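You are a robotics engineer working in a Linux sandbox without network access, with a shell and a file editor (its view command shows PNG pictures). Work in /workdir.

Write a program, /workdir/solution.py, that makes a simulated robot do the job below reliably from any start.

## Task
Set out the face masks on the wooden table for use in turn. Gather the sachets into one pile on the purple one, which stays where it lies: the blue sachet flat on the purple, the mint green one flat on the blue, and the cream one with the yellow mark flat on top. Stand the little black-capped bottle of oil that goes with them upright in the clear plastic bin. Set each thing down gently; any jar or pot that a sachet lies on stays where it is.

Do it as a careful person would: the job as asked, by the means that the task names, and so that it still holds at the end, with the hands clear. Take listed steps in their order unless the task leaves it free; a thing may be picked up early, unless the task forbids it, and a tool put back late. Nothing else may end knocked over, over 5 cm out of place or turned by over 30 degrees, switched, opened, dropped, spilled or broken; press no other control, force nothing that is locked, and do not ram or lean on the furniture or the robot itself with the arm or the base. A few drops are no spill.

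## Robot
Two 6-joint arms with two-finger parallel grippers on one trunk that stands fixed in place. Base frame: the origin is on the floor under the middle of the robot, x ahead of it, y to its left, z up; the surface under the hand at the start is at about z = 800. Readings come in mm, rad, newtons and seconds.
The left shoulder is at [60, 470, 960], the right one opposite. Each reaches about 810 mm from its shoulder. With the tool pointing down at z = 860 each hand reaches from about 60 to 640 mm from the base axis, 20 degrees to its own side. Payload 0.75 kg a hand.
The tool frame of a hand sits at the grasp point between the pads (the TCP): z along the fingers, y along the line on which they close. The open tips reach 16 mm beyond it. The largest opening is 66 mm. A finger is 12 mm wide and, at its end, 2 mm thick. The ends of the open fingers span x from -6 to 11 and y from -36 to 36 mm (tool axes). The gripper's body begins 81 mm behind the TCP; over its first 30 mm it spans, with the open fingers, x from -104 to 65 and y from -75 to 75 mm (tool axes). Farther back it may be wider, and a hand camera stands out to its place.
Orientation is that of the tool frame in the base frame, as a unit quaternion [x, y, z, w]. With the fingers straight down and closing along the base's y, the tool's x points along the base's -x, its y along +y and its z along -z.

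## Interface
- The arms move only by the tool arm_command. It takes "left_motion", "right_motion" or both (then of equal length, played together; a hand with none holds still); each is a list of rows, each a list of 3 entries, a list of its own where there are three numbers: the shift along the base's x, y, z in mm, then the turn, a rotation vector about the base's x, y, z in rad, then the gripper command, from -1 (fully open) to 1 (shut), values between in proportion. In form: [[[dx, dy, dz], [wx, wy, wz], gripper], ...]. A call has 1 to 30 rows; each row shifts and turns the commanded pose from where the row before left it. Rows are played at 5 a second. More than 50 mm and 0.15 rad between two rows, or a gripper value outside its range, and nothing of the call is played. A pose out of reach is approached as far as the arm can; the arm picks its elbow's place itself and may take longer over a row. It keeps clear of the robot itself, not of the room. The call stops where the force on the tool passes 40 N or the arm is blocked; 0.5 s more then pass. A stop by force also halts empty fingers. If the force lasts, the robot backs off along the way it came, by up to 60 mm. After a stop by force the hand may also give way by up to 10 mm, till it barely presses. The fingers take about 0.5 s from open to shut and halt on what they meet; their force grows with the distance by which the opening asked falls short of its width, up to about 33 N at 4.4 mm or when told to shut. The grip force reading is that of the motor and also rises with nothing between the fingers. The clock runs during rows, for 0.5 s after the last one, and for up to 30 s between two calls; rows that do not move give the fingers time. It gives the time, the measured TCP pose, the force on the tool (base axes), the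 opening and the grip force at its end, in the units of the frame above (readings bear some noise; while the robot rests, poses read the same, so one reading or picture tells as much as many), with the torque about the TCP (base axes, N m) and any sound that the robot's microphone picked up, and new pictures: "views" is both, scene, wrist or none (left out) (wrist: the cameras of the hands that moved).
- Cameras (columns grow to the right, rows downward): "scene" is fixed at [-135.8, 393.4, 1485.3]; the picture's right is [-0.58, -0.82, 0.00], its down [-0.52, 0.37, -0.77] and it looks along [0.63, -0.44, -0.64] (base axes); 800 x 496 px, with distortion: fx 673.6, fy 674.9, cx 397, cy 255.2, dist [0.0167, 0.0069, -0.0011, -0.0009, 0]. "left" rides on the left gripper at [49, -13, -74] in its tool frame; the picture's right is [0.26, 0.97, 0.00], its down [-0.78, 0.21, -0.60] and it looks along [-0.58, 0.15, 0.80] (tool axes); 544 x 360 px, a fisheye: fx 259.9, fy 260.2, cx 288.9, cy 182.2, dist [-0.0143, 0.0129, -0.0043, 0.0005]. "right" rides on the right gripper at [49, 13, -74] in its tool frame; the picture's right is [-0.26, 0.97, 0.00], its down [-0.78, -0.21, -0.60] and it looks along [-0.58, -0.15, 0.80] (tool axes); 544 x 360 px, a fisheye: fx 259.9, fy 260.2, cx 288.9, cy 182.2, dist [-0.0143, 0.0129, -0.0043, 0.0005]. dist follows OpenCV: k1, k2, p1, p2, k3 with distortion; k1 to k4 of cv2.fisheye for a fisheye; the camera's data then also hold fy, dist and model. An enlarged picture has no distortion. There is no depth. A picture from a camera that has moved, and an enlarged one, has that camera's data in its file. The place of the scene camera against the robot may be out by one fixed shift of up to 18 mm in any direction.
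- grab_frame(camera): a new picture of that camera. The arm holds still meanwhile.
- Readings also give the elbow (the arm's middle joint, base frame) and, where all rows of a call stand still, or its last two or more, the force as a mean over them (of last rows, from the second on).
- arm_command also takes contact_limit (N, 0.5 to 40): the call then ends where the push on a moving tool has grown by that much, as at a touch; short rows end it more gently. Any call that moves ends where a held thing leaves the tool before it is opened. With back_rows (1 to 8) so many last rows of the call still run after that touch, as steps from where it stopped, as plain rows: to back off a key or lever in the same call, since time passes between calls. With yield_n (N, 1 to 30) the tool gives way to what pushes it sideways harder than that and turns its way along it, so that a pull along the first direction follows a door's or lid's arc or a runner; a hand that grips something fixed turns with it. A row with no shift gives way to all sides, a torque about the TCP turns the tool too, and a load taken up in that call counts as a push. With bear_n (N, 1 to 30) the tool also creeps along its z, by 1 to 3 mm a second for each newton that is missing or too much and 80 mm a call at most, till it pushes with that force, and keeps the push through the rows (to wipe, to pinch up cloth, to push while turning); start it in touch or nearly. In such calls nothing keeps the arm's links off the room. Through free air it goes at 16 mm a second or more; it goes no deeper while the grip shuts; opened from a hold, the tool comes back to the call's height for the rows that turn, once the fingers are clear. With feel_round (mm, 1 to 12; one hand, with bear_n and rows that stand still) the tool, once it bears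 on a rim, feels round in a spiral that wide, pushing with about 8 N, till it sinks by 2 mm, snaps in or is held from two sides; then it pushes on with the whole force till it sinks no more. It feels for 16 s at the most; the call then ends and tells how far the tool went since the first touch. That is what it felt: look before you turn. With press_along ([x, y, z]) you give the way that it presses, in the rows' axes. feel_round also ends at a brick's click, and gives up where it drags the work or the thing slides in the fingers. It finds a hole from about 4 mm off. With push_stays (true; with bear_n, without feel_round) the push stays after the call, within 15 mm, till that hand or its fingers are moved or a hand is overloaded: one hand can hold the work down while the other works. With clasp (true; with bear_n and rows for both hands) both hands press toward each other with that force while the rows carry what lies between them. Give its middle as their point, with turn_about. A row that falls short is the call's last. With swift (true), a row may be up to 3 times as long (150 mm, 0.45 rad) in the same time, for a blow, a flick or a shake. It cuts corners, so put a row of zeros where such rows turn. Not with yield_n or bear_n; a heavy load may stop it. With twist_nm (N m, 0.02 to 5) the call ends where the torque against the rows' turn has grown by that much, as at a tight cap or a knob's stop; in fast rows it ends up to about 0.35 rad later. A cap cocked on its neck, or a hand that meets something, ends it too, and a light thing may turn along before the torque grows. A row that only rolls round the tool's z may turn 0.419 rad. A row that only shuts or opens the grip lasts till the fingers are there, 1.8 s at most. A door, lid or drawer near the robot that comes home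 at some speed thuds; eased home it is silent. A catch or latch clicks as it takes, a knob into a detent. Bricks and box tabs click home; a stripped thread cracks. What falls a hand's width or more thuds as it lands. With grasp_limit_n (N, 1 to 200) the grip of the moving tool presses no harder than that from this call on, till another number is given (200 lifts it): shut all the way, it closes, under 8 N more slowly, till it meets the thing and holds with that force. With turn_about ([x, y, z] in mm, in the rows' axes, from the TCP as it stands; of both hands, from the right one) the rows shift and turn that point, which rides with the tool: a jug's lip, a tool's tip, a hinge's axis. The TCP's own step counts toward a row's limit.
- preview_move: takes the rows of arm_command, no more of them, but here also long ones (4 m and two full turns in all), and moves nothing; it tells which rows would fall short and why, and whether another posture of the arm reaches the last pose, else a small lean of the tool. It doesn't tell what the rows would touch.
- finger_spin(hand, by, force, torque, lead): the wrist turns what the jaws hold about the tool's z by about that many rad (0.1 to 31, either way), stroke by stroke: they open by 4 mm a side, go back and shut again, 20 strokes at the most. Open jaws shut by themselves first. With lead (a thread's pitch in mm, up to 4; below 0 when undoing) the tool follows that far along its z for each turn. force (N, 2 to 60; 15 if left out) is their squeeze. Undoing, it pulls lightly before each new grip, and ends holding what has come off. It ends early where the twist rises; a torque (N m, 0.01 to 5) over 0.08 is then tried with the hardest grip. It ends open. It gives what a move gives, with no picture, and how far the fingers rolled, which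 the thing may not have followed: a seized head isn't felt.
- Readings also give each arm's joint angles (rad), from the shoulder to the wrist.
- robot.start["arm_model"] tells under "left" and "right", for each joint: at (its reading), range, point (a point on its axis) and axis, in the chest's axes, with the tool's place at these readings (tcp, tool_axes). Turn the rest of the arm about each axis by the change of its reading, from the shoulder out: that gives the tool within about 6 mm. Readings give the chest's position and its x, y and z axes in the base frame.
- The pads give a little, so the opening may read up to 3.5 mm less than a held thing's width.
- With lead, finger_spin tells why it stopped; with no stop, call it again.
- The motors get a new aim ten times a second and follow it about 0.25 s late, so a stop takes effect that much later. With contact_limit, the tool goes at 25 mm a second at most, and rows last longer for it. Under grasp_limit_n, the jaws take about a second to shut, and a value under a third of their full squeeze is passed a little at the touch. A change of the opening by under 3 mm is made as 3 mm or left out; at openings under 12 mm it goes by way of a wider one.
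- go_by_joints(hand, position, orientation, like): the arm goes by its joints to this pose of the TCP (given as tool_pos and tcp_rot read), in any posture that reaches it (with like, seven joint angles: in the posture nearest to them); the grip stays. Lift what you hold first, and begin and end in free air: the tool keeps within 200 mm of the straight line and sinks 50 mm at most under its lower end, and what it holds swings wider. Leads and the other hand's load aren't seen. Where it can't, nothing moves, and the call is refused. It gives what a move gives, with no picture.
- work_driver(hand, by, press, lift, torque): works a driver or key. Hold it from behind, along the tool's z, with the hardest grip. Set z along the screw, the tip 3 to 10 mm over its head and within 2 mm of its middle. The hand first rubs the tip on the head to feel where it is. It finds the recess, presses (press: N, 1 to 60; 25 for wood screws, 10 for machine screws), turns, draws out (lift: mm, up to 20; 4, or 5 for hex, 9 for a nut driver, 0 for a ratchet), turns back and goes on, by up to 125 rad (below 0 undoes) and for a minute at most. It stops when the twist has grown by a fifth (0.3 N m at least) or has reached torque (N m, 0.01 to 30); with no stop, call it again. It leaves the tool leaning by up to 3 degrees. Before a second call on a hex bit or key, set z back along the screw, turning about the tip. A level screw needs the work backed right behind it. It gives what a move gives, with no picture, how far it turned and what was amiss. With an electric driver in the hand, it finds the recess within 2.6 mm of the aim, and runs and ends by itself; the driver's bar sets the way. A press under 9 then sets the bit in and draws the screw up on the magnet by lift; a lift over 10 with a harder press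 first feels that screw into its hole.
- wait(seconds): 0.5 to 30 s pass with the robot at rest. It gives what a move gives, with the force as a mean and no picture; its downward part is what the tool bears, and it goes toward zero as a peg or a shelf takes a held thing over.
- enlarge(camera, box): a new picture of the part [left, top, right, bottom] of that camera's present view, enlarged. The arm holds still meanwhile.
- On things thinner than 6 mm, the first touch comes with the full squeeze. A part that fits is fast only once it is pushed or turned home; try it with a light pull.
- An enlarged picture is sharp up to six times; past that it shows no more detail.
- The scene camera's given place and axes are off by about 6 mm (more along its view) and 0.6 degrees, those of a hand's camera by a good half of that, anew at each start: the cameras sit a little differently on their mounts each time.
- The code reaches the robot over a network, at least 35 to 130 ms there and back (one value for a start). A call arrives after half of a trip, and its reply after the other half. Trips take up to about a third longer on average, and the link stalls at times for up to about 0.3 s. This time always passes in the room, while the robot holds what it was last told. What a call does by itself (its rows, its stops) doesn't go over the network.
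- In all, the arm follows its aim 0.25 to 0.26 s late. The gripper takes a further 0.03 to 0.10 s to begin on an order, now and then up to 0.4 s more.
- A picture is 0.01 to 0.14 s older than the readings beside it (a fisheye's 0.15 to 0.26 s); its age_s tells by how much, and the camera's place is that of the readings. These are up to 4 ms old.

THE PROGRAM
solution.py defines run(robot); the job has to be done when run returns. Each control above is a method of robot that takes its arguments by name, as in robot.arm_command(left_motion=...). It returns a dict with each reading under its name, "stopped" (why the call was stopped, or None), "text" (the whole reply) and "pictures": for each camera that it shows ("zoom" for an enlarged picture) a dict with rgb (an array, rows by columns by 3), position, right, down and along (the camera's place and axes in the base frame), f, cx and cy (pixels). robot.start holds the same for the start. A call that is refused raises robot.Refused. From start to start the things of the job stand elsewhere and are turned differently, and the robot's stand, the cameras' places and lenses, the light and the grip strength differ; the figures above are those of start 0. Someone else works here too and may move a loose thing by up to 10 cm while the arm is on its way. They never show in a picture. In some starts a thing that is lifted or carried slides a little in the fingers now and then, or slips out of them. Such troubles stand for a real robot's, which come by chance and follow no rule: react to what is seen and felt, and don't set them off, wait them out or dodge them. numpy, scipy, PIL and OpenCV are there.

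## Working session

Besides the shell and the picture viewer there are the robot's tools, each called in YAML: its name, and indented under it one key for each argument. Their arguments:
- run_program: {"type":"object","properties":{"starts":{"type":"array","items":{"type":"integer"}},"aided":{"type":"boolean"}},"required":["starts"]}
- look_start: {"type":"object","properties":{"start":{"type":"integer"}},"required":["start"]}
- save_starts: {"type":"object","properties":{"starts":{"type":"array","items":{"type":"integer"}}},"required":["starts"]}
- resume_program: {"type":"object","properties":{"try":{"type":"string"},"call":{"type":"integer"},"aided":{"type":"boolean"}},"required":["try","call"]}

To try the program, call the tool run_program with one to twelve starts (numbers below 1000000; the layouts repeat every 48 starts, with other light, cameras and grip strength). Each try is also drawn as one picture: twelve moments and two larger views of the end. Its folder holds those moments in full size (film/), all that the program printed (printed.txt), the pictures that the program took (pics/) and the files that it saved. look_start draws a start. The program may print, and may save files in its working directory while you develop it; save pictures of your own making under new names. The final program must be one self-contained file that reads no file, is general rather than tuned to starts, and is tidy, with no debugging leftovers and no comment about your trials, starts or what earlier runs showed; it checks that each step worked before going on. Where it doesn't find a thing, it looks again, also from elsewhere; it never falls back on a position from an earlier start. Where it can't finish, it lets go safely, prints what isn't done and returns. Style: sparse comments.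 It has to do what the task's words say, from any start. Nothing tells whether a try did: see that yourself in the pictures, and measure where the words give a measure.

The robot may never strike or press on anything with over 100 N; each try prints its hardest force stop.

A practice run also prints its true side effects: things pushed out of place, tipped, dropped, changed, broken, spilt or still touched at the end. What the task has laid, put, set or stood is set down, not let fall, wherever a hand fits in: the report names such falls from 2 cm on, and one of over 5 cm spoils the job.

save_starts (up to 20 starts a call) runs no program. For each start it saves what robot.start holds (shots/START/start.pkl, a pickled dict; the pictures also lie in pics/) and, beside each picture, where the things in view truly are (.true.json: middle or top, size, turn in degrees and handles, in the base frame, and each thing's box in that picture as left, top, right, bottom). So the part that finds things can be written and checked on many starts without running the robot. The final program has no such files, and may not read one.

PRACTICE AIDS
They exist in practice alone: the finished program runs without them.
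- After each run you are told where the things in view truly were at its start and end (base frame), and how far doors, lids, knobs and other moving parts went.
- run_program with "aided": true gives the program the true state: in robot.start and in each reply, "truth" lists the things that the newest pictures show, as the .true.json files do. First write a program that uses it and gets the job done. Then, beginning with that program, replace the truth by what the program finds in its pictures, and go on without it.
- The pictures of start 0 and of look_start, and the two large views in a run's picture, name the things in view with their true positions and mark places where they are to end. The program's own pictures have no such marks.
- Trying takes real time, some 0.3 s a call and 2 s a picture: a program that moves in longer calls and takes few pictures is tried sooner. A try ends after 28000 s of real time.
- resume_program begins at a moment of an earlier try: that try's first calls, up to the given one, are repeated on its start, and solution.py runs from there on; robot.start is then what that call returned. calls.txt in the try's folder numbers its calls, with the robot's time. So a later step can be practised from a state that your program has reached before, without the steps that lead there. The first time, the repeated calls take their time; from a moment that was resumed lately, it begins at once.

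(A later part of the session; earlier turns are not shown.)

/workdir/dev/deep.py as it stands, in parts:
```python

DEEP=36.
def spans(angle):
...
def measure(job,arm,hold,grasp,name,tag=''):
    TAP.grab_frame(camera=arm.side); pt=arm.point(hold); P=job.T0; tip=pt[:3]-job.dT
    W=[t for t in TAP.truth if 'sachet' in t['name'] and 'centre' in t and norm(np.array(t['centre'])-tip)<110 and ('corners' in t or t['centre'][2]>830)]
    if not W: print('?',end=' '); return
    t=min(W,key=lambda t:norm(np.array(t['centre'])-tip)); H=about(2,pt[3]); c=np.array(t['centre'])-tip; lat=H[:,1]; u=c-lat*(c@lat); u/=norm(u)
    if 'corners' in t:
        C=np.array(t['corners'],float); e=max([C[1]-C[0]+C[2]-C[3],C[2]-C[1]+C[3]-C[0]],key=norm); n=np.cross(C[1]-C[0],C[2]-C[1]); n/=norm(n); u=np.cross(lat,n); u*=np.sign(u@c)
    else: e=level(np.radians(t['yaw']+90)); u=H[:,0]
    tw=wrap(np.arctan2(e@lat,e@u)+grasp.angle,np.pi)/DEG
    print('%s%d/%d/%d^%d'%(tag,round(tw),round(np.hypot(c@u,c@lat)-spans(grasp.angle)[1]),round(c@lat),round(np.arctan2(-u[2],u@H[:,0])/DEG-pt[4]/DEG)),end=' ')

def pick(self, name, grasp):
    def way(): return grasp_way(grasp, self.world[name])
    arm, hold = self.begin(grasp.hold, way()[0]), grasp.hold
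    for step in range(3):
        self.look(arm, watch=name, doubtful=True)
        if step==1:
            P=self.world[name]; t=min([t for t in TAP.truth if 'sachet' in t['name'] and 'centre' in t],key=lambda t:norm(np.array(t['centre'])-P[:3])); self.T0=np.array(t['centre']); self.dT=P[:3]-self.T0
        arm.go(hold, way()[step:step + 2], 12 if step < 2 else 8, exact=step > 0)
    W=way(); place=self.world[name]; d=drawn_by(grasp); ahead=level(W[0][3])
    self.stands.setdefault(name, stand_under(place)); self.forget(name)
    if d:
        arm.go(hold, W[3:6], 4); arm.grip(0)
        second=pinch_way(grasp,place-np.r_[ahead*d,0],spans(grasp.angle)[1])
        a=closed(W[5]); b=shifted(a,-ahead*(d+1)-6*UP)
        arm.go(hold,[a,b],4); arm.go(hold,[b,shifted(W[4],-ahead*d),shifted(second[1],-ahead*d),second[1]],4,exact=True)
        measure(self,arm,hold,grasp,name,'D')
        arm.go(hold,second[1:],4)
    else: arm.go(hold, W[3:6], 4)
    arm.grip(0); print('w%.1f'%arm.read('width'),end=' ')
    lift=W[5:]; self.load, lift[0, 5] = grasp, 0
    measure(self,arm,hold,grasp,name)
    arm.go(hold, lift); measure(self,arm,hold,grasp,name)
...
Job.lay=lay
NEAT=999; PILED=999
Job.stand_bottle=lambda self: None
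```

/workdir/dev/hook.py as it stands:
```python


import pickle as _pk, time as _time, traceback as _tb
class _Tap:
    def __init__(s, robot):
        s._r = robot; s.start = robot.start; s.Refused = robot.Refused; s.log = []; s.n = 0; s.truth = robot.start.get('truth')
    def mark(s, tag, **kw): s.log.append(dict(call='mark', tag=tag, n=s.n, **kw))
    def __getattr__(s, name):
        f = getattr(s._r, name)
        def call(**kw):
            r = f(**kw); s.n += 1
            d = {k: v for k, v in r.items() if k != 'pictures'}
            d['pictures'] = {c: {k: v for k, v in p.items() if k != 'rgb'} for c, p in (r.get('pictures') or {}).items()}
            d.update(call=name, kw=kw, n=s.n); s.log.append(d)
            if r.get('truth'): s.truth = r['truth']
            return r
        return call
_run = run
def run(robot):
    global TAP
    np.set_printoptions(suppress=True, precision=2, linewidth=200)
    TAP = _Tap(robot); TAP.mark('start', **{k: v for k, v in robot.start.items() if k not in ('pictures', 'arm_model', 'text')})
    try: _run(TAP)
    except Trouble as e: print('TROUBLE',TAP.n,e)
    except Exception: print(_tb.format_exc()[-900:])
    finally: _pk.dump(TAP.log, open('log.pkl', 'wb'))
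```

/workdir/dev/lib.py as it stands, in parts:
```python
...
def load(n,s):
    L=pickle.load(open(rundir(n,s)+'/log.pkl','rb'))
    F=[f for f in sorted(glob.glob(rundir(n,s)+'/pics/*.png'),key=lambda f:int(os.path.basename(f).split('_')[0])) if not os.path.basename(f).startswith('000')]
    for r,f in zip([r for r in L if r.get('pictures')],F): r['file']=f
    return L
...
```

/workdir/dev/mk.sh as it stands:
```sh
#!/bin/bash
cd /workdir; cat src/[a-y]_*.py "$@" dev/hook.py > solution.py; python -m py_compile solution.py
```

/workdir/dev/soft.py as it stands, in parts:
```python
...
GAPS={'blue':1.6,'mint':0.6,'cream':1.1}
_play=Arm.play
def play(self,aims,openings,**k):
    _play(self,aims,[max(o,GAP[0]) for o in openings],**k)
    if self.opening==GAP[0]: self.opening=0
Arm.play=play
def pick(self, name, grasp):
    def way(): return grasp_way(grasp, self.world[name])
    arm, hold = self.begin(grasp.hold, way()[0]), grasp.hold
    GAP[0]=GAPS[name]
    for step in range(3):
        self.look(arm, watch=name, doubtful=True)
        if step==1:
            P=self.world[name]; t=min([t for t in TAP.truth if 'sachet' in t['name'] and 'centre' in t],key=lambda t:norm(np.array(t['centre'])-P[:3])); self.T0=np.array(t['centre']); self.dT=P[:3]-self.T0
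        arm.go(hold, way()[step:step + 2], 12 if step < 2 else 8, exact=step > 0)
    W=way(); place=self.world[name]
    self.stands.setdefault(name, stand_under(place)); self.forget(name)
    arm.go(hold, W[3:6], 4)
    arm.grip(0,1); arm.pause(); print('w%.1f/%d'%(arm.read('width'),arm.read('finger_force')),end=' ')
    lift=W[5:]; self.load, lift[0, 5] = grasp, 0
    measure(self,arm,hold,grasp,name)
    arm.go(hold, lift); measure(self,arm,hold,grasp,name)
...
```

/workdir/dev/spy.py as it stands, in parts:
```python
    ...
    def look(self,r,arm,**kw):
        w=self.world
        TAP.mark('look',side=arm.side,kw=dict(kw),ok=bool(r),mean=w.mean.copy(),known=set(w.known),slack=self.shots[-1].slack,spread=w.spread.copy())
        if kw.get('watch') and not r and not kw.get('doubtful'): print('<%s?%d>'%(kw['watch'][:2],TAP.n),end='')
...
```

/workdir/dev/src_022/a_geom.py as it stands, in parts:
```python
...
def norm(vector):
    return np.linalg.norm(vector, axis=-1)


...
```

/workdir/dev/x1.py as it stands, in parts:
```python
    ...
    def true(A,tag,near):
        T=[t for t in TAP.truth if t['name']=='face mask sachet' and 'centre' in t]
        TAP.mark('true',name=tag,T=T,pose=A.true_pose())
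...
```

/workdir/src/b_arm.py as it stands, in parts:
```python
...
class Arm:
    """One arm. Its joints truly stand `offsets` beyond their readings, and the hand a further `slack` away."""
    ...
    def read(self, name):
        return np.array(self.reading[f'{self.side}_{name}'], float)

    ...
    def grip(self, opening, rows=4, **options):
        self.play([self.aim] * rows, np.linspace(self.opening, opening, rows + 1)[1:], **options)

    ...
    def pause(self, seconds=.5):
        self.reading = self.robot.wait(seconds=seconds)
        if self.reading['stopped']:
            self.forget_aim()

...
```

run_program:
  starts: [25,11,6,31,29]
  aided: true

```text
start 25: the program ran to its end; ended at 227 s after 137 calls; force stops 0; side effects: none; picture: runs/029_start25/film.png
truly, at the start (base frame, mm): oil dropper bottle middle [400.0, 31.0, 840.0], turned -90.0 degrees; clear organiser bin top [521.0, -185.0, 803.0], turned 5.0 degrees; face mask sachet middle [370.0, -109.0, 897.0], turned -90.0 degrees; face mask sachet middle [576.0, 20.0, 802.0], turned 179.0 degrees; face mask sachet middle [580.0, 241.0, 855.0], turned -90.0 degrees; face mask sachet middle [380.0, 171.0, 855.0], turned -90.0 degrees; cotton bud pot middle [370.0, -109.0, 847.0], turned -90.0 degrees; lid middle [400.0, 31.0, 874.0], turned -90.0 degrees; clay mask jar middle [380.0, 171.0, 825.0], turned -90.0 degrees; clear organiser bin middle [521.0, -185.0, 837.0], turned 5.0 degrees; face cream jar middle [580.0, 241.0, 825.0], turned -90.0 degrees
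truly, at the end (base frame, mm): oil dropper bottle middle [400.0, 31.0, 840.0], turned -90.0 degrees; clear organiser bin top [521.0, -185.0, 803.0], turned 5.0 degrees; face mask sachet middle [588.0, 23.0, 807.0]; face mask sachet middle [576.0, 20.0, 802.0], turned 179.0 degrees; face mask sachet middle [579.0, 12.0, 811.0]; face mask sachet middle [575.0, 10.0, 815.0]
views 5
bl ru f90 p20 w1.0/0 1/4/1^-4 -7/8/-6^7 >+18 p47/48 s20 -5/11/1^17 T-6/11/1^16 P-6/11/1^17 w1.8/3 |-5/7/2^-33 (12 -1 t-4) 
mi lu f90 p20 w1.0/33 -2/2/-2^-7 -1/4/-8^8 >-22 p47/48 s0 -12/6/-17^19 T-14/7/-19^18 P-12/7/-17^20 w0.8/33 |-6/6/-10^-31 (-1 -11 t-5) 
cr lu f90 p20 w1.0/32 -5/2/-4^-4 -1/4/-7^8 >-21 p47/48 s0 -11/5/-9^16 T-11/5/-8^17 P-6/3/-5^17 w1.0/32 |-6/1/-6^-30 (-1 -6 t-7) Done: the sachets are piled and the bottle stands in the bin.

start 11: the program ran to its end; ended at 228 s after 145 calls; force stops 0; side effects: none; picture: runs/029_start11/film.png
truly, at the start (base frame, mm): oil dropper bottle middle [450.0, 120.0, 840.0], turned -90.0 degrees; clear organiser bin top [550.0, -101.0, 803.0], turned 176.0 degrees; face mask sachet middle [420.0, -20.0, 897.0], turned -90.0 degrees; face mask sachet middle [628.0, 154.0, 802.0], turned -69.0 degrees; face mask sachet middle [630.0, 330.0, 855.0], turned -90.0 degrees; face mask sachet middle [430.0, 260.0, 855.0], turned -90.0 degrees; cotton bud pot middle [420.0, -20.0, 847.0], turned -90.0 degrees; lid middle [450.0, 120.0, 874.0], turned -90.0 degrees; clear organiser bin middle [550.0, -101.0, 837.0], turned 176.0 degrees; clay mask jar middle [430.0, 260.0, 825.0], turned -90.0 degrees
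truly, at the end (base frame, mm): oil dropper bottle middle [450.0, 120.0, 840.0], turned -90.0 degrees; clear organiser bin top [550.0, -101.0, 803.0], turned 176.0 degrees; face mask sachet middle [600.0, 174.0, 806.0]; face mask sachet middle [628.0, 154.0, 802.0], turned -69.0 degrees; face mask sachet middle [636.0, 173.0, 811.0]; face mask sachet middle [627.0, 164.0, 815.0]; lid middle [430.0, 258.0, 848.0], turned -89.0 degrees; dial middle [0.0, -720.0, 868.0], turned to 0.0 degrees (shut 0.0, open 355.0); clay mask jar middle [430.0, 258.0, 825.0], turned -89.0 degrees; kitchen timer middle [0.0, -720.0, 837.0], turned -170.0 degrees
truly, parts that move: dial turns from 0 (shut) to 355 (open) degrees: 0 at the start, 0 to 0 on the way, 0 at the end
views 5
bl ld f144 p20 w2.0/4 0/3/2^-1 49/-64/1^-71 >-9 p47/48 s0 56/-58/-14^110 T57/-62/-11^110 P52/-65/-5^-63 w2.0/3 |16/1/20^-36 (-32 16 t19) 
mi lu f102 p20 w0.8/33 3/5/0^-1 18/-27/-11^88 >-69 p47/48 s0 -5/8/-8^18 T4/7/0^17 P10/5/7^16 w0.7/33 |36/-10/-12^-49 (1 4 t20) 
cr lu f90 p20 w1.3/33 0/3/-1^-7 -2/3/-5^1 >-58 p38/40 s0 -1/8/-12^8 T-2/8/-13^8 P-2/8/-14^7 w1.4/32 |-7/10/-16^-21 (-3 -4 t-5) Done: the sachets are piled and the bottle stands in the bin.

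start 6: the program ran to its end; ended at 216 s after 146 calls; force stops 0; side effects: none; picture: runs/029_start6/film.png
truly, at the start (base frame, mm): oil dropper bottle middle [400.0, 124.0, 840.0], turned -90.0 degrees; clear organiser bin top [517.0, -167.0, 803.0], turned 3.0 degrees; face mask sachet middle [370.0, -16.0, 897.0], turned -90.0 degrees; face mask sachet middle [535.0, 188.0, 802.0], turned 83.0 degrees; face mask sachet middle [580.0, 334.0, 855.0], turned -90.0 degrees; face mask sachet middle [380.0, 264.0, 855.0], turned -90.0 degrees; cotton bud pot middle [370.0, -16.0, 847.0], turned -90.0 degrees; clay mask jar middle [380.0, 264.0, 825.0], turned -90.0 degrees; lid middle [400.0, 124.0, 874.0], turned -90.0 degrees; clear organiser bin middle [517.0, -167.0, 837.0], turned 3.0 degrees; face cream jar middle [580.0, 334.0, 825.0], turned -90.0 degrees
truly, at the end (base frame, mm): oil dropper bottle middle [400.0, 124.0, 840.0], turned -90.0 degrees; clear organiser bin top [517.0, -167.0, 803.0], turned 3.0 degrees; face mask sachet middle [529.0, 195.0, 807.0]; face mask sachet middle [535.0, 188.0, 802.0], turned 83.0 degrees; face mask sachet middle [521.0, 188.0, 811.0]; face mask sachet middle [491.0, 193.0, 814.0]; lid middle [380.0, 264.0, 848.0], turned -90.0 degrees; clay mask jar middle [380.0, 264.0, 825.0], turned -90.0 degrees; lid middle [580.0, 333.0, 848.0], turned -90.0 degrees
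truly, parts that move: dial turns from 0 (shut) to 355 (open) degrees: 0 at the start, 0 to 0 on the way, 0 at the end
views 5
bl ld f14 p20 w1.8/1 4/-16/12^-4 2/-17/10^1 >+3 p57/57 s0 2/-17/10^9 T2/-16/10^9 P2/-16/9^9 w1.8/1 |3/-18/12^-35 (-17 11 t2) 
mi lu f90 p20 w0.7/32 0/3/1^-2 -10/4/-7^6 >-97 p57/57 s0 -14/5/-14^13 T-18/5/-11^13 P6/-18/-22^104 w0.9/33 |-12/3/0^-38 (5 -4 t-9) 
cr lu f90 p20 w0.9/33 0/2/0^-3 4/3/-11^7 >-97 p57/57 s0 8/-8/-31^100 T15/-9/-30^108 P-13/-9/-30^-57 w0.7/32 |-42/7/-32^-29 <cr?142>(0 -39 t-42) Done: the sachets are piled and the bottle stands in the bin.

start 31: the program ran to its end; ended at 248 s after 148 calls; force stops 0; side effects: none; picture: runs/029_start31/film.png
truly, at the start (base frame, mm): oil dropper bottle middle [300.0, -60.0, 840.0], turned -90.0 degrees; clear organiser bin top [436.0, -237.0, 803.0], turned -84.0 degrees; face mask sachet middle [270.0, -200.0, 897.0], turned -90.0 degrees; face mask sachet middle [570.0, -20.0, 802.0], turned -139.0 degrees; face mask sachet middle [480.0, 150.0, 855.0], turned -90.0 degrees; face mask sachet middle [280.0, 80.0, 855.0], turned -90.0 degrees; lid middle [300.0, -60.0, 874.0], turned -90.0 degrees; cotton bud pot middle [270.0, -200.0, 847.0], turned -90.0 degrees; clay mask jar middle [280.0, 80.0, 825.0], turned -90.0 degrees; clear organiser bin middle [436.0, -237.0, 837.0], turned -84.0 degrees; face cream jar middle [480.0, 150.0, 825.0], turned -90.0 degrees
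truly, at the end (base frame, mm): oil dropper bottle middle [300.0, -60.0, 840.0], turned -90.0 degrees; clear organiser bin top [436.0, -237.0, 803.0], turned -84.0 degrees; face mask sachet middle [577.0, -19.0, 807.0]; face mask sachet middle [570.0, -20.0, 802.0], turned -139.0 degrees; face mask sachet middle [574.0, -30.0, 811.0]; face mask sachet middle [570.0, -26.0, 815.0]; cotton bud pot middle [270.0, -199.0, 847.0], turned -90.0 degrees; clear organiser bin middle [436.0, -237.0, 837.0], turned -84.0 degrees
views 7
bl ru f90 p20 w1.9/1 0/2/2^-2 -1/2/1^8 >+21 p47/48 s0 1/2/3^17 T2/2/3^17 P0/2/1^17 w1.9/0 |-1/-1/-1^-29 (0 1 t-2) 
mi ru f78 p20 w0.9/33 16/6/16^-6 -17/-16/22^93 >+31 p47/48 s0 -2/6/13^20 T-24/-15/24^113 P15/6/17^16 w0.8/33 |-12/4/-11^-29 (-5 -7 t-13) 
cr lu f90 p20 w0.8/33 -1/4/0^-7 -1/4/1^7 >-29 p47/48 s20 -9/8/-8^17 T-4/6/-4^19 P-5/6/-4^18 w0.6/33 |-2/5/-2^-28 (-3 0 t1) Done: the sachets are piled and the bottle stands in the bin.

start 29: the program ran to its end; ended at 215 s after 138 calls; force stops 0; side effects: none; picture: runs/029_start29/film.png
truly, at the start (base frame, mm): oil dropper bottle middle [450.0, 49.0, 840.0], turned -90.0 degrees; clear organiser bin top [556.0, -184.0, 803.0], turned 178.0 degrees; face mask sachet middle [420.0, -91.0, 897.0], turned -90.0 degrees; face mask sachet middle [618.0, 62.0, 802.0], turned 44.0 degrees; face mask sachet middle [630.0, 259.0, 855.0], turned -90.0 degrees; face mask sachet middle [430.0, 189.0, 855.0], turned -90.0 degrees; cotton bud pot middle [420.0, -91.0, 847.0], turned -90.0 degrees; lid middle [450.0, 49.0, 874.0], turned -90.0 degrees; clay mask jar middle [430.0, 189.0, 825.0], turned -90.0 degrees; clear organiser bin middle [556.0, -184.0, 837.0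], turned 178.0 degrees; face cream jar middle [630.0, 259.0, 825.0], turned -90.0 degrees
truly, at the end (base frame, mm): oil dropper bottle middle [450.0, 49.0, 840.0], turned -90.0 degrees; clear organiser bin top [556.0, -184.0, 803.0], turned 178.0 degrees; face mask sachet middle [615.0, 53.0, 806.0]; face mask sachet middle [618.0, 62.0, 803.0]; face mask sachet middle [614.0, 57.0, 810.0]; face mask sachet middle [599.0, 52.0, 814.0]; dial middle [0.0, -720.0, 868.0], turned to 0.0 degrees (shut 0.0, open 355.0); kitchen timer middle [0.0, -720.0, 837.0], turned -170.0 degrees
truly, parts that move: dial turns from 0 (shut) to 355 (open) degrees: 0 at the start, 0 to 0 on the way, 0 at the end
views 5
bl ru f78 p20 w1.7/0 -2/4/1^-4 -14/-28/1^88 >+34 p38/40 s45 0/3/1^20 T1/4/2^21 P-1/3/0^21 w1.7/1 |-5/0/-3^-21 (-6 -3 t-6) 
mi lu f102 p20 w1.5/33 3/4/-1^-5 28/3/-5^-10 >-66 p38/40 s0 -2/9/-5^22 T1/8/-3^22 P2/8/-3^22 w1.1/32 |4/6/-3^-22 (-1 -3 t4) 
cr lu f90 p20 w0.4/32 1/2/0^-5 -3/4/-2^7 >-66 p38/40 s0 -11/8/-13^20 T-15/8/-18^21 P-10/8/-13^21 w0.8/32 |-15/9/-19^-24 (-2 -18 t-13) Done: the sachets are piled and the bottle stands in the bin.
```

```bash
cd /workdir; python - <<'E'
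s=open('dev/deep.py').read()
s=s.replace("DEEP=36.","""_play=Arm.play
def play(self,aims,openings,**k):
    _play(self,aims,[max(o,1.6) for o in openings],**k)
    if self.opening==1.6: self.opening=0
Arm.play=play
DEEP=33.""")
s=s.replace("arm.grip(0)","arm.grip(0,1); arm.pause()")
s=s.replace("self.look(arm, watch=name, doubtful=True)","self.look(arm, watch=name if step<2 else None, doubtful=True)")
s=s.replace("C=np.array(t['corners'],float); e=max([C[1]-C[0]+C[2]-C[3],C[2]-C[1]+C[3]-C[0]],key=norm); n=np.cross(C[1]-C[0],C[2]-C[1]); n/=norm(n);","C=np.array(t['corners'],float); V=np.linalg.svd(C-C.mean(0))[2]; e=V[0]; n=V[2];")
s=s.replace("NEAT=999;","TRIES=1; NEAT=999;")
open('dev/deep.py','w').write(s)
E
python - <<'E'
exec(open('/workdir/dev/lib.py').read())
for r in load(29,6):
    for t in r.get('truth') or []:
        if 'corners' in t and t['centre'][2]>950 and r['n']>128: print(r['n'],t)
for t in json.load(open('/workdir/shots/9/pics/000_scene.true.json'))['things']:
    if 'sachet' not in t['name']: print(t['name'],t.get('centre'),t.get('size'))
E
dev/mk.sh dev/deep.py dev/spy.py
```

```text
129 {'name': 'face mask sachet', 'centre': [498.0, 166.0, 986.0], 'corners': [[591.0, 140.0, 985.0], [408.0, 199.0, 983.0], [407.0, 196.0, 984.0], [579.0, 133.0, 975.0]], 'top_z': 1070.0}
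oil dropper bottle [400.0, 56.0, 840.0] [32.0, 32.0, 80.0]
clear organiser bin None [122.0, 182.0]
cotton bud pot [370.0, -84.0, 847.0] [74.0, 74.0, 95.0]
lid [400.0, 56.0, 874.0] [24.0, 24.0, 18.0]
clay mask jar [380.0, 196.0, 825.0] [64.0, 64.0, 49.0]
clear organiser bin [530.0, -134.0, 837.0] [146.0, 206.0, 75.0]
face cream jar [580.0, 266.0, 825.0] [64.0, 64.0, 49.0]
```

run_program:
  starts: [9,25,11,6,31,29]
  aided: true

```text
start 9: the program ran to its end; ended at 235 s after 147 calls; force stops 0; side effects: none; picture: runs/030_start9/film.png
truly, at the start (base frame, mm): oil dropper bottle middle [400.0, 56.0, 840.0], turned -90.0 degrees; clear organiser bin top [530.0, -134.0, 803.0], turned 0.0 degrees; face mask sachet middle [370.0, -84.0, 897.0], turned -90.0 degrees; face mask sachet middle [527.0, 90.0, 802.0], turned 118.0 degrees; face mask sachet middle [580.0, 266.0, 855.0], turned -90.0 degrees; face mask sachet middle [380.0, 196.0, 855.0], turned -90.0 degrees; cotton bud pot middle [370.0, -84.0, 847.0], turned -90.0 degrees; lid middle [400.0, 56.0, 874.0], turned -90.0 degrees; clay mask jar middle [380.0, 196.0, 825.0], turned -90.0 degrees; clear organiser bin middle [530.0, -134.0, 837.0], turned 0.0 degrees; face cream jar middle [580.0, 266.0, 825.0], turned -90.0 degrees
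truly, at the end (base frame, mm): oil dropper bottle middle [400.0, 56.0, 840.0], turned -90.0 degrees; clear organiser bin top [530.0, -134.0, 803.0], turned 0.0 degrees; face mask sachet middle [532.0, 106.0, 806.0]; face mask sachet middle [527.0, 104.0, 811.0]; face mask sachet middle [525.0, 97.0, 815.0]; lid middle [380.0, 196.0, 848.0], turned -90.0 degrees; dial middle [-50.0, -720.0, 868.0], turned to 0.0 degrees (shut 0.0, open 355.0)
truly, parts that move: dial turns from 0 (shut) to 355 (open) degrees: 0 at the start, 0 to 0 on the way, 0 at the end
views 5
bl ru f90 p20 D-3/-3/-2^-23 w1.8 -4/7/-2^-4 5/9/5^3 >+38 p47/48 s45 6/9/7^7 |4/7/2^-25 (10 6 t3) 
mi lu f78 p29 D-2/-6/2^-30 w1.8 -5/6/0^-9 -5/6/1^1 >-82 p57/57 s0 -5/8/0^4 |-8/7/-1^-32 (-6 -1 t-6) 
cr lu f90 p20 D0/-4/0^-21 w1.8 0/3/0^-6 0/5/0^3 >-62 p38/40 s0 1/7/-1^9 |0/4/-2^-16 (0 -2 t0) Done: the sachets are piled and the bottle stands in the bin.

start 25: the program ran to its end; ended at 233 s after 147 calls; force stops 0; side effects: none; picture: runs/030_start25/film.png
truly, at the start (base frame, mm): oil dropper bottle middle [400.0, 31.0, 840.0], turned -90.0 degrees; clear organiser bin top [521.0, -185.0, 803.0], turned 5.0 degrees; face mask sachet middle [370.0, -109.0, 897.0], turned -90.0 degrees; face mask sachet middle [576.0, 20.0, 802.0], turned 179.0 degrees; face mask sachet middle [580.0, 241.0, 855.0], turned -90.0 degrees; face mask sachet middle [380.0, 171.0, 855.0], turned -90.0 degrees; cotton bud pot middle [370.0, -109.0, 847.0], turned -90.0 degrees; lid middle [400.0, 31.0, 874.0], turned -90.0 degrees; clay mask jar middle [380.0, 171.0, 825.0], turned -90.0 degrees; clear organiser bin middle [521.0, -185.0, 837.0], turned 5.0 degrees; face cream jar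 middle [580.0, 241.0, 825.0], turned -90.0 degrees
truly, at the end (base frame, mm): oil dropper bottle middle [400.0, 31.0, 840.0], turned -90.0 degrees; clear organiser bin top [521.0, -185.0, 803.0], turned 5.0 degrees; face mask sachet middle [574.0, 21.0, 807.0]; face mask sachet middle [576.0, 20.0, 802.0], turned 179.0 degrees; face mask sachet middle [575.0, 25.0, 811.0]; face mask sachet middle [572.0, 24.0, 815.0]
views 5
bl ru f90 p20 D-2/-4/-2^-23 w1.4 -1/5/-1^-5 2/8/-1^1 >+19 p47/48 s20 6/12/7^7 |7/9/8^-28 (-1 4 t6) 
mi lu f90 p20 D1/-4/2^-22 w1.8 1/4/3^-6 1/3/3^3 >-72 p38/40 s0 2/6/3^8 |2/4/1^-18 (-6 0 t1) 
cr lu f90 p20 D0/-5/3^-22 w1.6 1/3/2^-5 3/3/4^3 >-21 p47/48 s0 -1/3/1^8 |1/3/1^-23 (-6 1 t0) Done: the sachets are piled and the bottle stands in the bin.

start 11: the program ran to its end; ended at 108 s after 57 calls; force stops 0; side effects: mask blueberry was dropped, not set down; face mask sachet was let fall 6 cm into its place; picture: runs/030_start11/film.png
truly, at the start (base frame, mm): oil dropper bottle middle [450.0, 120.0, 840.0], turned -90.0 degrees; clear organiser bin top [550.0, -101.0, 803.0], turned 176.0 degrees; face mask sachet middle [420.0, -20.0, 897.0], turned -90.0 degrees; face mask sachet middle [628.0, 154.0, 802.0], turned -69.0 degrees; face mask sachet middle [630.0, 330.0, 855.0], turned -90.0 degrees; face mask sachet middle [430.0, 260.0, 855.0], turned -90.0 degrees; cotton bud pot middle [420.0, -20.0, 847.0], turned -90.0 degrees; lid middle [450.0, 120.0, 874.0], turned -90.0 degrees; clear organiser bin middle [550.0, -101.0, 837.0], turned 176.0 degrees; clay mask jar middle [430.0, 260.0, 825.0], turned -90.0 degrees
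truly, at the end (base frame, mm): oil dropper bottle middle [450.0, 120.0, 840.0], turned -90.0 degrees; clear organiser bin top [550.0, -101.0, 803.0], turned 176.0 degrees; face mask sachet middle [637.0, 129.0, 807.0]; face mask sachet middle [628.0, 154.0, 802.0], turned -69.0 degrees; face mask sachet middle [630.0, 330.0, 855.0], turned -90.0 degrees; face mask sachet middle [430.0, 260.0, 855.0], turned -90.0 degrees; dial middle [0.0, -720.0, 868.0], turned to 0.0 degrees (shut 0.0, open 355.0); kitchen timer middle [0.0, -720.0, 837.0], turned -170.0 degrees
truly, parts that move: dial turns from 0 (shut) to 355 (open) degrees: 0 at the start, 0 to 0 on the way, 0 at the end
views 5
bl ld f144 p20 w1.8 -1/1/0^-4 Setback: the left arm stopped: stopped in row 4 (left hand): the held thing left the tool; the commanded pose is now the measured one
@36 Not done: the blue sachet is not on the pile; the mint sachet is not on the pile; the cream sachet is not on the pile

start 6: the program ran to its end; ended at 220 s after 139 calls; force stops 0; side effects: none; picture: runs/030_start6/film.png
truly, at the start (base frame, mm): oil dropper bottle middle [400.0, 124.0, 840.0], turned -90.0 degrees; clear organiser bin top [517.0, -167.0, 803.0], turned 3.0 degrees; face mask sachet middle [370.0, -16.0, 897.0], turned -90.0 degrees; face mask sachet middle [535.0, 188.0, 802.0], turned 83.0 degrees; face mask sachet middle [580.0, 334.0, 855.0], turned -90.0 degrees; face mask sachet middle [380.0, 264.0, 855.0], turned -90.0 degrees; cotton bud pot middle [370.0, -16.0, 847.0], turned -90.0 degrees; clay mask jar middle [380.0, 264.0, 825.0], turned -90.0 degrees; lid middle [400.0, 124.0, 874.0], turned -90.0 degrees; clear organiser bin middle [517.0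, -167.0, 837.0], turned 3.0 degrees; face cream jar middle [580.0, 334.0, 825.0], turned -90.0 degrees
truly, at the end (base frame, mm): oil dropper bottle middle [400.0, 124.0, 840.0], turned -90.0 degrees; clear organiser bin top [517.0, -167.0, 803.0], turned 3.0 degrees; face mask sachet middle [536.0, 185.0, 807.0]; face mask sachet middle [535.0, 188.0, 802.0], turned 83.0 degrees; face mask sachet middle [535.0, 183.0, 811.0]; face mask sachet middle [534.0, 183.0, 815.0]; lid middle [380.0, 263.0, 848.0], turned -90.0 degrees; clay mask jar middle [380.0, 263.0, 825.0], turned -90.0 degrees; lid middle [580.0, 333.0, 848.0], turned -90.0 degrees
views 5
bl ld f0 p20 w1.8 -1/2/-1^-4 -1/1/-3^8 >+43 p57/57 s0 0/2/-2^13 |-1/1/-3^-38 (0 -1 t-1) 
mi lu f114 p20 D5/-3/1^-21 w1.4 6/7/1^-5 39/3/1^-11 >-77 p57/57 s0 5/6/2^6 |7/5/1^-33 (2 -2 t10) 
cr lu f90 p20 D-2/-3/-2^-21 w2.1 -1/7/-2^-4 0/6/0^3 >-67 p38/70 s0 0/6/0^3 |0/8/-1^-16 (1 -1 t0) Done: the sachets are piled and the bottle stands in the bin.

start 31: the program ran to its end; ended at 114 s after 58 calls; force stops 0; side effects: mask blueberry was dropped, not set down; face mask sachet was let fall 15 cm into its place; picture: runs/030_start31/film.png
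truly, at the start (base frame, mm): oil dropper bottle middle [300.0, -60.0, 840.0], turned -90.0 degrees; clear organiser bin top [436.0, -237.0, 803.0], turned -84.0 degrees; face mask sachet middle [270.0, -200.0, 897.0], turned -90.0 degrees; face mask sachet middle [570.0, -20.0, 802.0], turned -139.0 degrees; face mask sachet middle [480.0, 150.0, 855.0], turned -90.0 degrees; face mask sachet middle [280.0, 80.0, 855.0], turned -90.0 degrees; lid middle [300.0, -60.0, 874.0], turned -90.0 degrees; cotton bud pot middle [270.0, -200.0, 847.0], turned -90.0 degrees; clay mask jar middle [280.0, 80.0, 825.0], turned -90.0 degrees; clear organiser bin middle [436.0, -237.0, 837.0], turned -84.0 degrees; face cream jar middle [480.0, 150.0, 825.0], turned -90.0 degrees
truly, at the end (base frame, mm): oil dropper bottle middle [300.0, -60.0, 840.0], turned -90.0 degrees; clear organiser bin top [436.0, -237.0, 803.0], turned -84.0 degrees; face mask sachet middle [495.0, -84.0, 804.0]; face mask sachet middle [569.0, -20.0, 803.0]; face mask sachet middle [480.0, 150.0, 855.0], turned -90.0 degrees; face mask sachet middle [280.0, 80.0, 855.0], turned -90.0 degrees; cotton bud pot middle [270.0, -200.0, 847.0], turned -90.0 degrees; clear organiser bin middle [436.0, -237.0, 837.0], turned -84.0 degrees
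views 7
bl ru f90 p20 D1/-5/0^-22 w1.7 1/5/0^-3 Setback: the right arm stopped: stopped in row 5 (right hand): the held thing left the tool; the commanded pose is now the measured one
@48 Not done: the blue sachet is not on the pile; the mint sachet is not on the pile; the cream sachet is not on the pile

start 29: the program ran to its end; ended at 223 s after 147 calls; force stops 0; side effects: none; picture: runs/030_start29/film.png
truly, at the start (base frame, mm): oil dropper bottle middle [450.0, 49.0, 840.0], turned -90.0 degrees; clear organiser bin top [556.0, -184.0, 803.0], turned 178.0 degrees; face mask sachet middle [420.0, -91.0, 897.0], turned -90.0 degrees; face mask sachet middle [618.0, 62.0, 802.0], turned 44.0 degrees; face mask sachet middle [630.0, 259.0, 855.0], turned -90.0 degrees; face mask sachet middle [430.0, 189.0, 855.0], turned -90.0 degrees; cotton bud pot middle [420.0, -91.0, 847.0], turned -90.0 degrees; lid middle [450.0, 49.0, 874.0], turned -90.0 degrees; clay mask jar middle [430.0, 189.0, 825.0], turned -90.0 degrees; clear organiser bin middle [556.0, -184.0, 837.0], turned 178.0 degrees; face cream jar middle [630.0, 259.0, 825.0], turned -90.0 degrees
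truly, at the end (base frame, mm): oil dropper bottle middle [450.0, 49.0, 840.0], turned -90.0 degrees; clear organiser bin top [556.0, -184.0, 803.0], turned 178.0 degrees; face mask sachet middle [619.0, 70.0, 807.0]; face mask sachet middle [618.0, 62.0, 802.0], turned 44.0 degrees; face mask sachet middle [622.0, 69.0, 811.0]; face mask sachet middle [616.0, 64.0, 815.0]; dial middle [0.0, -720.0, 868.0], turned to 0.0 degrees (shut 0.0, open 355.0); kitchen timer middle [0.0, -720.0, 837.0], turned -170.0 degrees
truly, parts that move: dial turns from 0 (shut) to 355 (open) degrees: 0 at the start, 0 to 0 on the way, 0 at the end
views 5
bl ru f90 p20 D7/-3/5^-21 w1.9 5/6/6^-3 6/7/6^2 >+34 p38/40 s45 5/6/5^10 |4/6/3^-17 (5 6 t3) 
mi lu f102 p20 D2/-3/0^-22 w1.5 3/6/0^-5 8/7/5^4 >-66 p38/40 s0 8/7/2^10 |11/5/2^-17 (-2 4 t12) 
cr lu f90 p20 D-2/-4/-1^-22 w1.1 -3/5/-2^-5 2/7/2^2 >-66 p38/40 s0 0/10/-2^8 |-1/10/-5^-17 (-2 -3 t0) Done: the sachets are piled and the bottle stands in the bin.
```

```bash
cd /workdir; ls; ls src dev runs | head -120; wc -l src/*.py; cat src/a_geom.py src/b_arm.py
```

```text
__pycache__
dev
pics
runs
shots
solution.py
src
start0
tools
view
dev:
aid.py
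arc.py
arc2.py
arm.py
base.py
calls.py
deep.py
e1.py
e2.py
e3.py
e4.py
e5.py
e6.py
hangs.py
hook.py
l1.py
l2.py
lagdata.py
layend.py
ld.py
lib.py
mk.sh
only_bottle.py
plans.py
rel.py
seepics.py
side.py
soft.py
spy.py
spy_arc.py
src_015
src_019
src_022
tb.py
theld.py
tp2.py
tplan.py
track.py
tsurvey.py
vis.py
x1.py
x2.py

runs:
002_start1
005_start0
006_start0
007_start0
008_start17
009_start17
010_start15
010_start17
010_start5
011_start15
011_start17
011_start19
011_start5
012_start0
012_start1
012_start21
012_start29
012_start3
012_start4
013_start10
013_start15
013_start17
013_start28
013_start36
013_start42
013_start44
013_start7
014_start1
014_start21
014_start29
014_start3
014_start35
014_start4
015_start21
015_start29
015_start3
015_start4
016_start0
016_start10
016_start21
016_start22
016_start29
016_start3
016_start4
017_start10
017_start21
018_start21
019_start21
019_start29
020_start10
020_start12
020_start14
020_start2
020_start43
020_start6
021_start12
021_start20
021_start23
021_start24
021_start30
021_start33
021_start39
021_start60
022_start10
022_start14
022_start2
022_start22
022_start29
022_start43
023_start11
023_start13
023_start16
023_start18
023_start22
023_start25
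  127 src/a_geom.py
  157 src/b_arm.py
  194 src/c_vision.py
   83 src/c_world.py
   85 src/c_x_search.py
  374 src/d_plan.py
  396 src/e_job.py
 1416 total
"""Piles the face mask sachets on the purple one and stands the oil bottle in the clear bin."""
from collections import namedtuple
from contextlib import suppress
from itertools import product

import cv2
import numpy as np
from scipy.spatial.transform import Rotation

# Sizes of the things, in mm. A thing's place is [x, y, z, yaw of its long side].
TABLE = 800.
SACHET = np.array([79., 57.5, 2.5])
STAND_HEIGHTS = (0., 53., 95.)
STAND_RADIUS = 37.
BOTTLE_RADIUS, BOTTLE_HEIGHT = 16., 83.
CAP_RADIUS, CAP_HEIGHT = 12., 18.
BIN, BIN_FLOOR = np.array([103., 73., 37.5]), 3.
ORDER = ('purple', 'blue', 'mint', 'cream')

UP = np.array([0., 0., 1.])
DEG = np.pi / 180


class Trouble(Exception):
    """A step did not go as planned."""


def turn(vector):
    return Rotation.from_rotvec(vector).as_matrix()


def turn_of(matrix):
    return Rotation.from_matrix(matrix).as_rotvec()


def about(axis, angle):
    i, j = (axis + 1) % 3, (axis + 2) % 3
    matrix = np.zeros(np.shape(angle) + (3, 3))
    matrix[..., axis, axis] = 1
    matrix[..., i, i] = matrix[..., j, j] = np.cos(angle)
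    matrix[..., j, i] = np.sin(angle)
    matrix[..., i, j] = -np.sin(angle)
    return matrix


def level(angle):
    return np.array([np.cos(angle), np.sin(angle), 0.])


def wrap(angle, period=2 * np.pi):
    return (angle + period / 2) % period - period / 2


def norm(vector):
    return np.linalg.norm(vector, axis=-1)


def placed(place, points):
    return points @ about(2, place[3]).T + place[:3]


# ---------------------------------------------------------------- kinematics

UPPER_ARM, ELBOW_SKEW, FOREARM, HAND, TIP = 305.85, .1959, 300., 199.8, 15.
LOW = np.array([-3.054, -1.815, .035, -3.054, 0., -3.054])
HIGH = np.array([3.054, 1.2217, 2.75, 3.054, 2.199, 3.054])
SHOULDER = {'left': np.array([60., 470., 960.]), 'right': np.array([60., -470., 960.])}
SENSE = {'left': np.array([-1., 1, 1, -1, 1, -1]), 'right': np.ones(6)}
OUTWARD = {'left': 1, 'right': -1}


def links(side, joints):
    q = (joints * SENSE[side]).T
    waist = about(2, q[0])
    elbow = SHOULDER[side] + UPPER_ARM * (waist @ about(1, q[1] + ELBOW_SKEW))[..., 2]
    forearm = waist @ about(1, q[1] + q[2])
    return elbow, elbow + FOREARM * forearm[..., 2], forearm @ about(2, q[3]) @ about(1, q[4]) @ about(2, q[5])


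def forward(side, joints):
    _, wrist, axes = links(side, joints)
    return wrist + HAND * axes[..., 2], axes


def inverse(side, tcp, axes):
    """Joint angles for tool poses, and the wrist's distance from the shoulder."""
    wrist = tcp - HAND * axes[..., 2] - SHOULDER[side]
    x, y, z = wrist.T
    span = norm(wrist)
    bend = np.arccos(np.clip((span ** 2 - UPPER_ARM ** 2 - FOREARM ** 2) / (2 * UPPER_ARM * FOREARM), -1, 1))
    raised = np.arctan2(np.hypot(x, y), z) - np.arctan2(FOREARM * np.sin(bend), UPPER_ARM + FOREARM * np.cos(bend))
    waist = np.arctan2(y, x)
    m = np.swapaxes(about(2, waist) @ about(1, raised + bend), -1, -2) @ axes
    q = [waist, raised - ELBOW_SKEW, bend + ELBOW_SKEW, np.arctan2(m[..., 1, 2], m[..., 0, 2]),
         np.arccos(np.clip(m[..., 2, 2], -1, 1)), np.arctan2(m[..., 2, 1], -m[..., 2, 0])]
    return np.stack(q, -1) * SENSE[side], span


# A waypoint is [x, y, z of the fingertips' middle, heading, pitch below level, opening].
# A hold tells which hand is meant and how it is rolled about its fingers.
Hold = namedtuple('Hold', 'side roll')


def waypoint(tip, heading, pitch, opening):
    return np.array([*tip, heading, pitch, opening], float)


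def shifted(point, shift):
    return point + np.r_[shift, 0, 0, 0]


def closed(way):
    return way * [1, 1, 1, 1, 1, 0]


def poses(hold, way):
    axes = about(2, way[..., 3]) @ about(1, np.pi / 2 + way[..., 4]) @ about(2, hold.roll)
    return way[..., :3] - TIP * axes[..., 2], axes


def refine(way, step, swing):
    way = np.asarray(way)
    points = [way[:1]]
    for a, b in zip(way, way[1:]):
        count = int(max(norm(b[:3] - a[:3]) / step, np.abs(b[3:5] - a[3:5]).max() / swing)) + 1
        points.append(np.linspace(a, b, count + 1)[1:])
    return np.concatenate(points)


# ---------------------------------------------------------------- moving an arm

class Arm:
    """One arm. Its joints truly stand `offsets` beyond their readings, and the hand a further `slack` away."""

    def __init__(self, robot, side):
        self.robot, self.side, self.reading = robot, side, robot.start
        self.offsets, self.slack, self.opening = np.zeros(6), np.zeros(3), 66.
        self.forget_aim()

    def forget_aim(self):
        self.aim, self.trend, self.bias, self.anchored = self.read_pose(), np.zeros(6), np.zeros(6), False

    def anchor(self):
        """Rows count from the commanded pose, which only a move by the joints makes known exactly."""
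        tcp, axes = self.read_pose()
        inward = -level(bearing(self.side, tcp))
        for goal in (tcp + 20 * UP, tcp + 10 * UP + 20 * inward, tcp + 35 * inward, tcp):
            with suppress(self.robot.Refused):
                self.reading = self.robot.go_by_joints(
                    hand=self.side, position=goal.tolist(), orientation=Rotation.from_matrix(axes).as_quat().tolist(),
                    like=self.read('joint angles').tolist())
                self.aim, self.anchored = (goal, axes), True
                return

    def read(self, name):
        return np.array(self.reading[f'{self.side}_{name}'], float)

    def read_pose(self):
        return self.read('tool_pos'), Rotation.from_quat(self.read('tcp_rot')).as_matrix()

    def true_pose(self):
        tcp, axes = forward(self.side, self.joints + self.offsets)
        return tcp + self.slack, axes

    def point(self, hold):
        """The waypoint at which the hand is."""
        tcp, axes = self.true_pose()
        _, across, along = (axes @ about(2, -hold.roll)).T
        heading = np.arctan2(-across[0], across[1])
        return waypoint(tcp + TIP * along, heading, np.arctan2(-along[2], along @ level(heading)), self.opening)

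    @property
    def joints(self):
        return np.delete(self.read('joint angles'), 2)

    def lag(self, q):
        """How far friction and weight leave each joint from its command, given the way it last moved."""
        elbow, wrist, axes = links(self.side, q)
        weight = (wrist + 80 * axes[:, 2] - [SHOULDER[self.side], elbow]) @ level(q[0] * SENSE[self.side][0])
        rising = np.array([-3.3, .022 * weight[0] - 6, 0, -4, -4, -4])
        falling = np.array([2.5, .09 * weight[0], .036 * weight[1] + 5, 2.5, 2.5, 2.5])
        return (rising * (1 + self.trend) + falling * (1 - self.trend)) / 2000 + self.bias

    def play(self, aims, openings, **options):
        for first in range(0, len(aims), 30):
            rows = []
            for (tcp, axes), opening in zip(aims[first:first + 30], openings[first:]):
                rows.append([(tcp - self.aim[0]).tolist(), turn_of(axes @ self.aim[1].T).tolist(), float(1 - opening / 33)])
                self.aim, self.opening = (tcp, axes), opening
            anchored, self.anchored = self.anchored, False
            self.reading = self.robot.arm_command(**{self.side + '_motion': rows}, **options)
            self.anchored = anchored
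            if self.reading['stopped'] or 'out of reach' in self.reading['text']:
                self.forget_aim()
                raise Trouble(f"the {self.side} arm stopped: {self.reading['stopped'] or 'out of reach'}")

    def follow(self, path, openings, **options):
        aims, widths, before, (tcp, axes) = [], [], self.joints, self.aim
        for q, opening in zip(path, openings):
            self.trend, before = np.clip(self.trend + (q - before) / .002, -1, 1), q
            goal, goal_axes = forward(self.side, q - self.lag(q))
            swing = turn_of(goal_axes @ axes.T)
            count = int(max(norm(goal - tcp) / 48, norm(swing) / .145)) + 1
            aims += [(tcp + (goal - tcp) * t, turn(swing * t) @ axes) for t in np.arange(1, count + 1) / count]
            widths += [opening] * count
            tcp, axes = goal, goal_axes
        self.play(aims, widths, **options)

    def settle(self, q):
        goal, goal_axes = forward(self.side, q)
        for _ in range(2):
            tcp, axes = forward(self.side, self.joints)
            if norm(tcp - goal) < 1.8 and norm(turn_of(axes @ goal_axes.T)) < .02:
                break
            miss = np.clip(self.joints - q, -.015, .015)
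            self.bias += .7 * miss * (np.abs(self.trend) > .9)
            self.follow([q], [self.opening])

    def solve(self, hold, way):
        tcp, axes = poses(hold, way)
        joints, span = inverse(self.side, tcp - self.slack, axes)
        joints = joints - self.offsets
        joints[..., 2] = np.maximum(joints[..., 2], ELBOW_SKEW + .12)
        if span.max() > 606 or (joints < LOW).any() or (joints > HIGH).any():
            raise Trouble(f'the {self.side} arm cannot take up a planned pose')
        return joints

    def go(self, hold, way, step=12., exact=False, **options):
        """Goes along waypoints, the first being about where the hand is."""
        way = refine(way, step, step / 200)
        counts = np.abs(np.diff(self.solve(hold, way), axis=0)).max(1) // .12 + 1
        way = np.concatenate([way[:1]] + [np.linspace(a, b, int(n) + 1)[1:] for a, b, n in zip(way, way[1:], counts)])
        path = self.solve(hold, way)
        if np.abs(np.diff(np.r_[[self.joints], path], axis=0)).max() > .6:
            raise Trouble(f'the {self.side} wrist would have to flip')
        self.follow(path[1:], way[1:, 5], **options)
        if exact:
            self.settle(path[-1])

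    def swing(self, goal, opening, solids):
        """Goes by the joints, with the shoulder raised on the way as far as is needed to clear things."""
        if not self.anchored:
            self.anchor()
        count = int(np.abs(goal - self.joints).max() / .09) + 3
        straight, arch = np.linspace(self.joints, goal, count), np.sin(np.linspace(0, np.pi, count)) ** .6
        paths = [straight - np.outer(arch, [0, lift, 0, 0, 0, 0]) for lift in (.4, 0, .12, .25)]
        costs = [room_cost(self.side, path + self.offsets, np.full(count, 66.), solids, 45) for path in paths]
        path = paths[np.argmin(np.add(costs, [.3, 0, .1, .2]))]
        self.bias[:], self.slack[:] = 0, 0
        self.follow(path[1:], np.linspace(self.opening, opening, count)[1:])

    def shift(self, vector, step, **options):
        """Moves straight on from the last command, whatever the arm's lag."""
        (tcp, axes), count = self.aim, int(norm(vector) / step) + 1
        self.play([(tcp + vector * t, axes) for t in np.arange(1, count + 1) / count], [self.opening] * count, **options)

    def grip(self, opening, rows=4, **options):
        self.play([self.aim] * rows, np.linspace(self.opening, opening, rows + 1)[1:], **options)

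    def lower(self, hold, point, step=7.):
        """Goes down in steps to a little below a waypoint, or till the hand is held up; tells the height left."""
        last = self.point(hold)
        left = last[2] - point[2]
        for height in np.arange(left - step, -2 * step, -step):
            way = closed(np.array([last, shifted(point, height * UP)]))
            self.go(hold, way, step / 2)
            last, left = way[1], self.point(hold)[2] - point[2]
            if left > height + 11:
                break
        return left

    def release(self):
        self.grip(self.read('width') + 2, 1)
        self.grip(58, 6)
        self.shift(130 * UP, 8)

    def pause(self, seconds=.5):
        self.reading = self.robot.wait(seconds=seconds)
        if self.reading['stopped']:
            self.forget_aim()

    def shoot(self):
        self.pause()
        return Shot(self.robot.grab_frame(camera=self.side)['pictures'][self.side], self)
```

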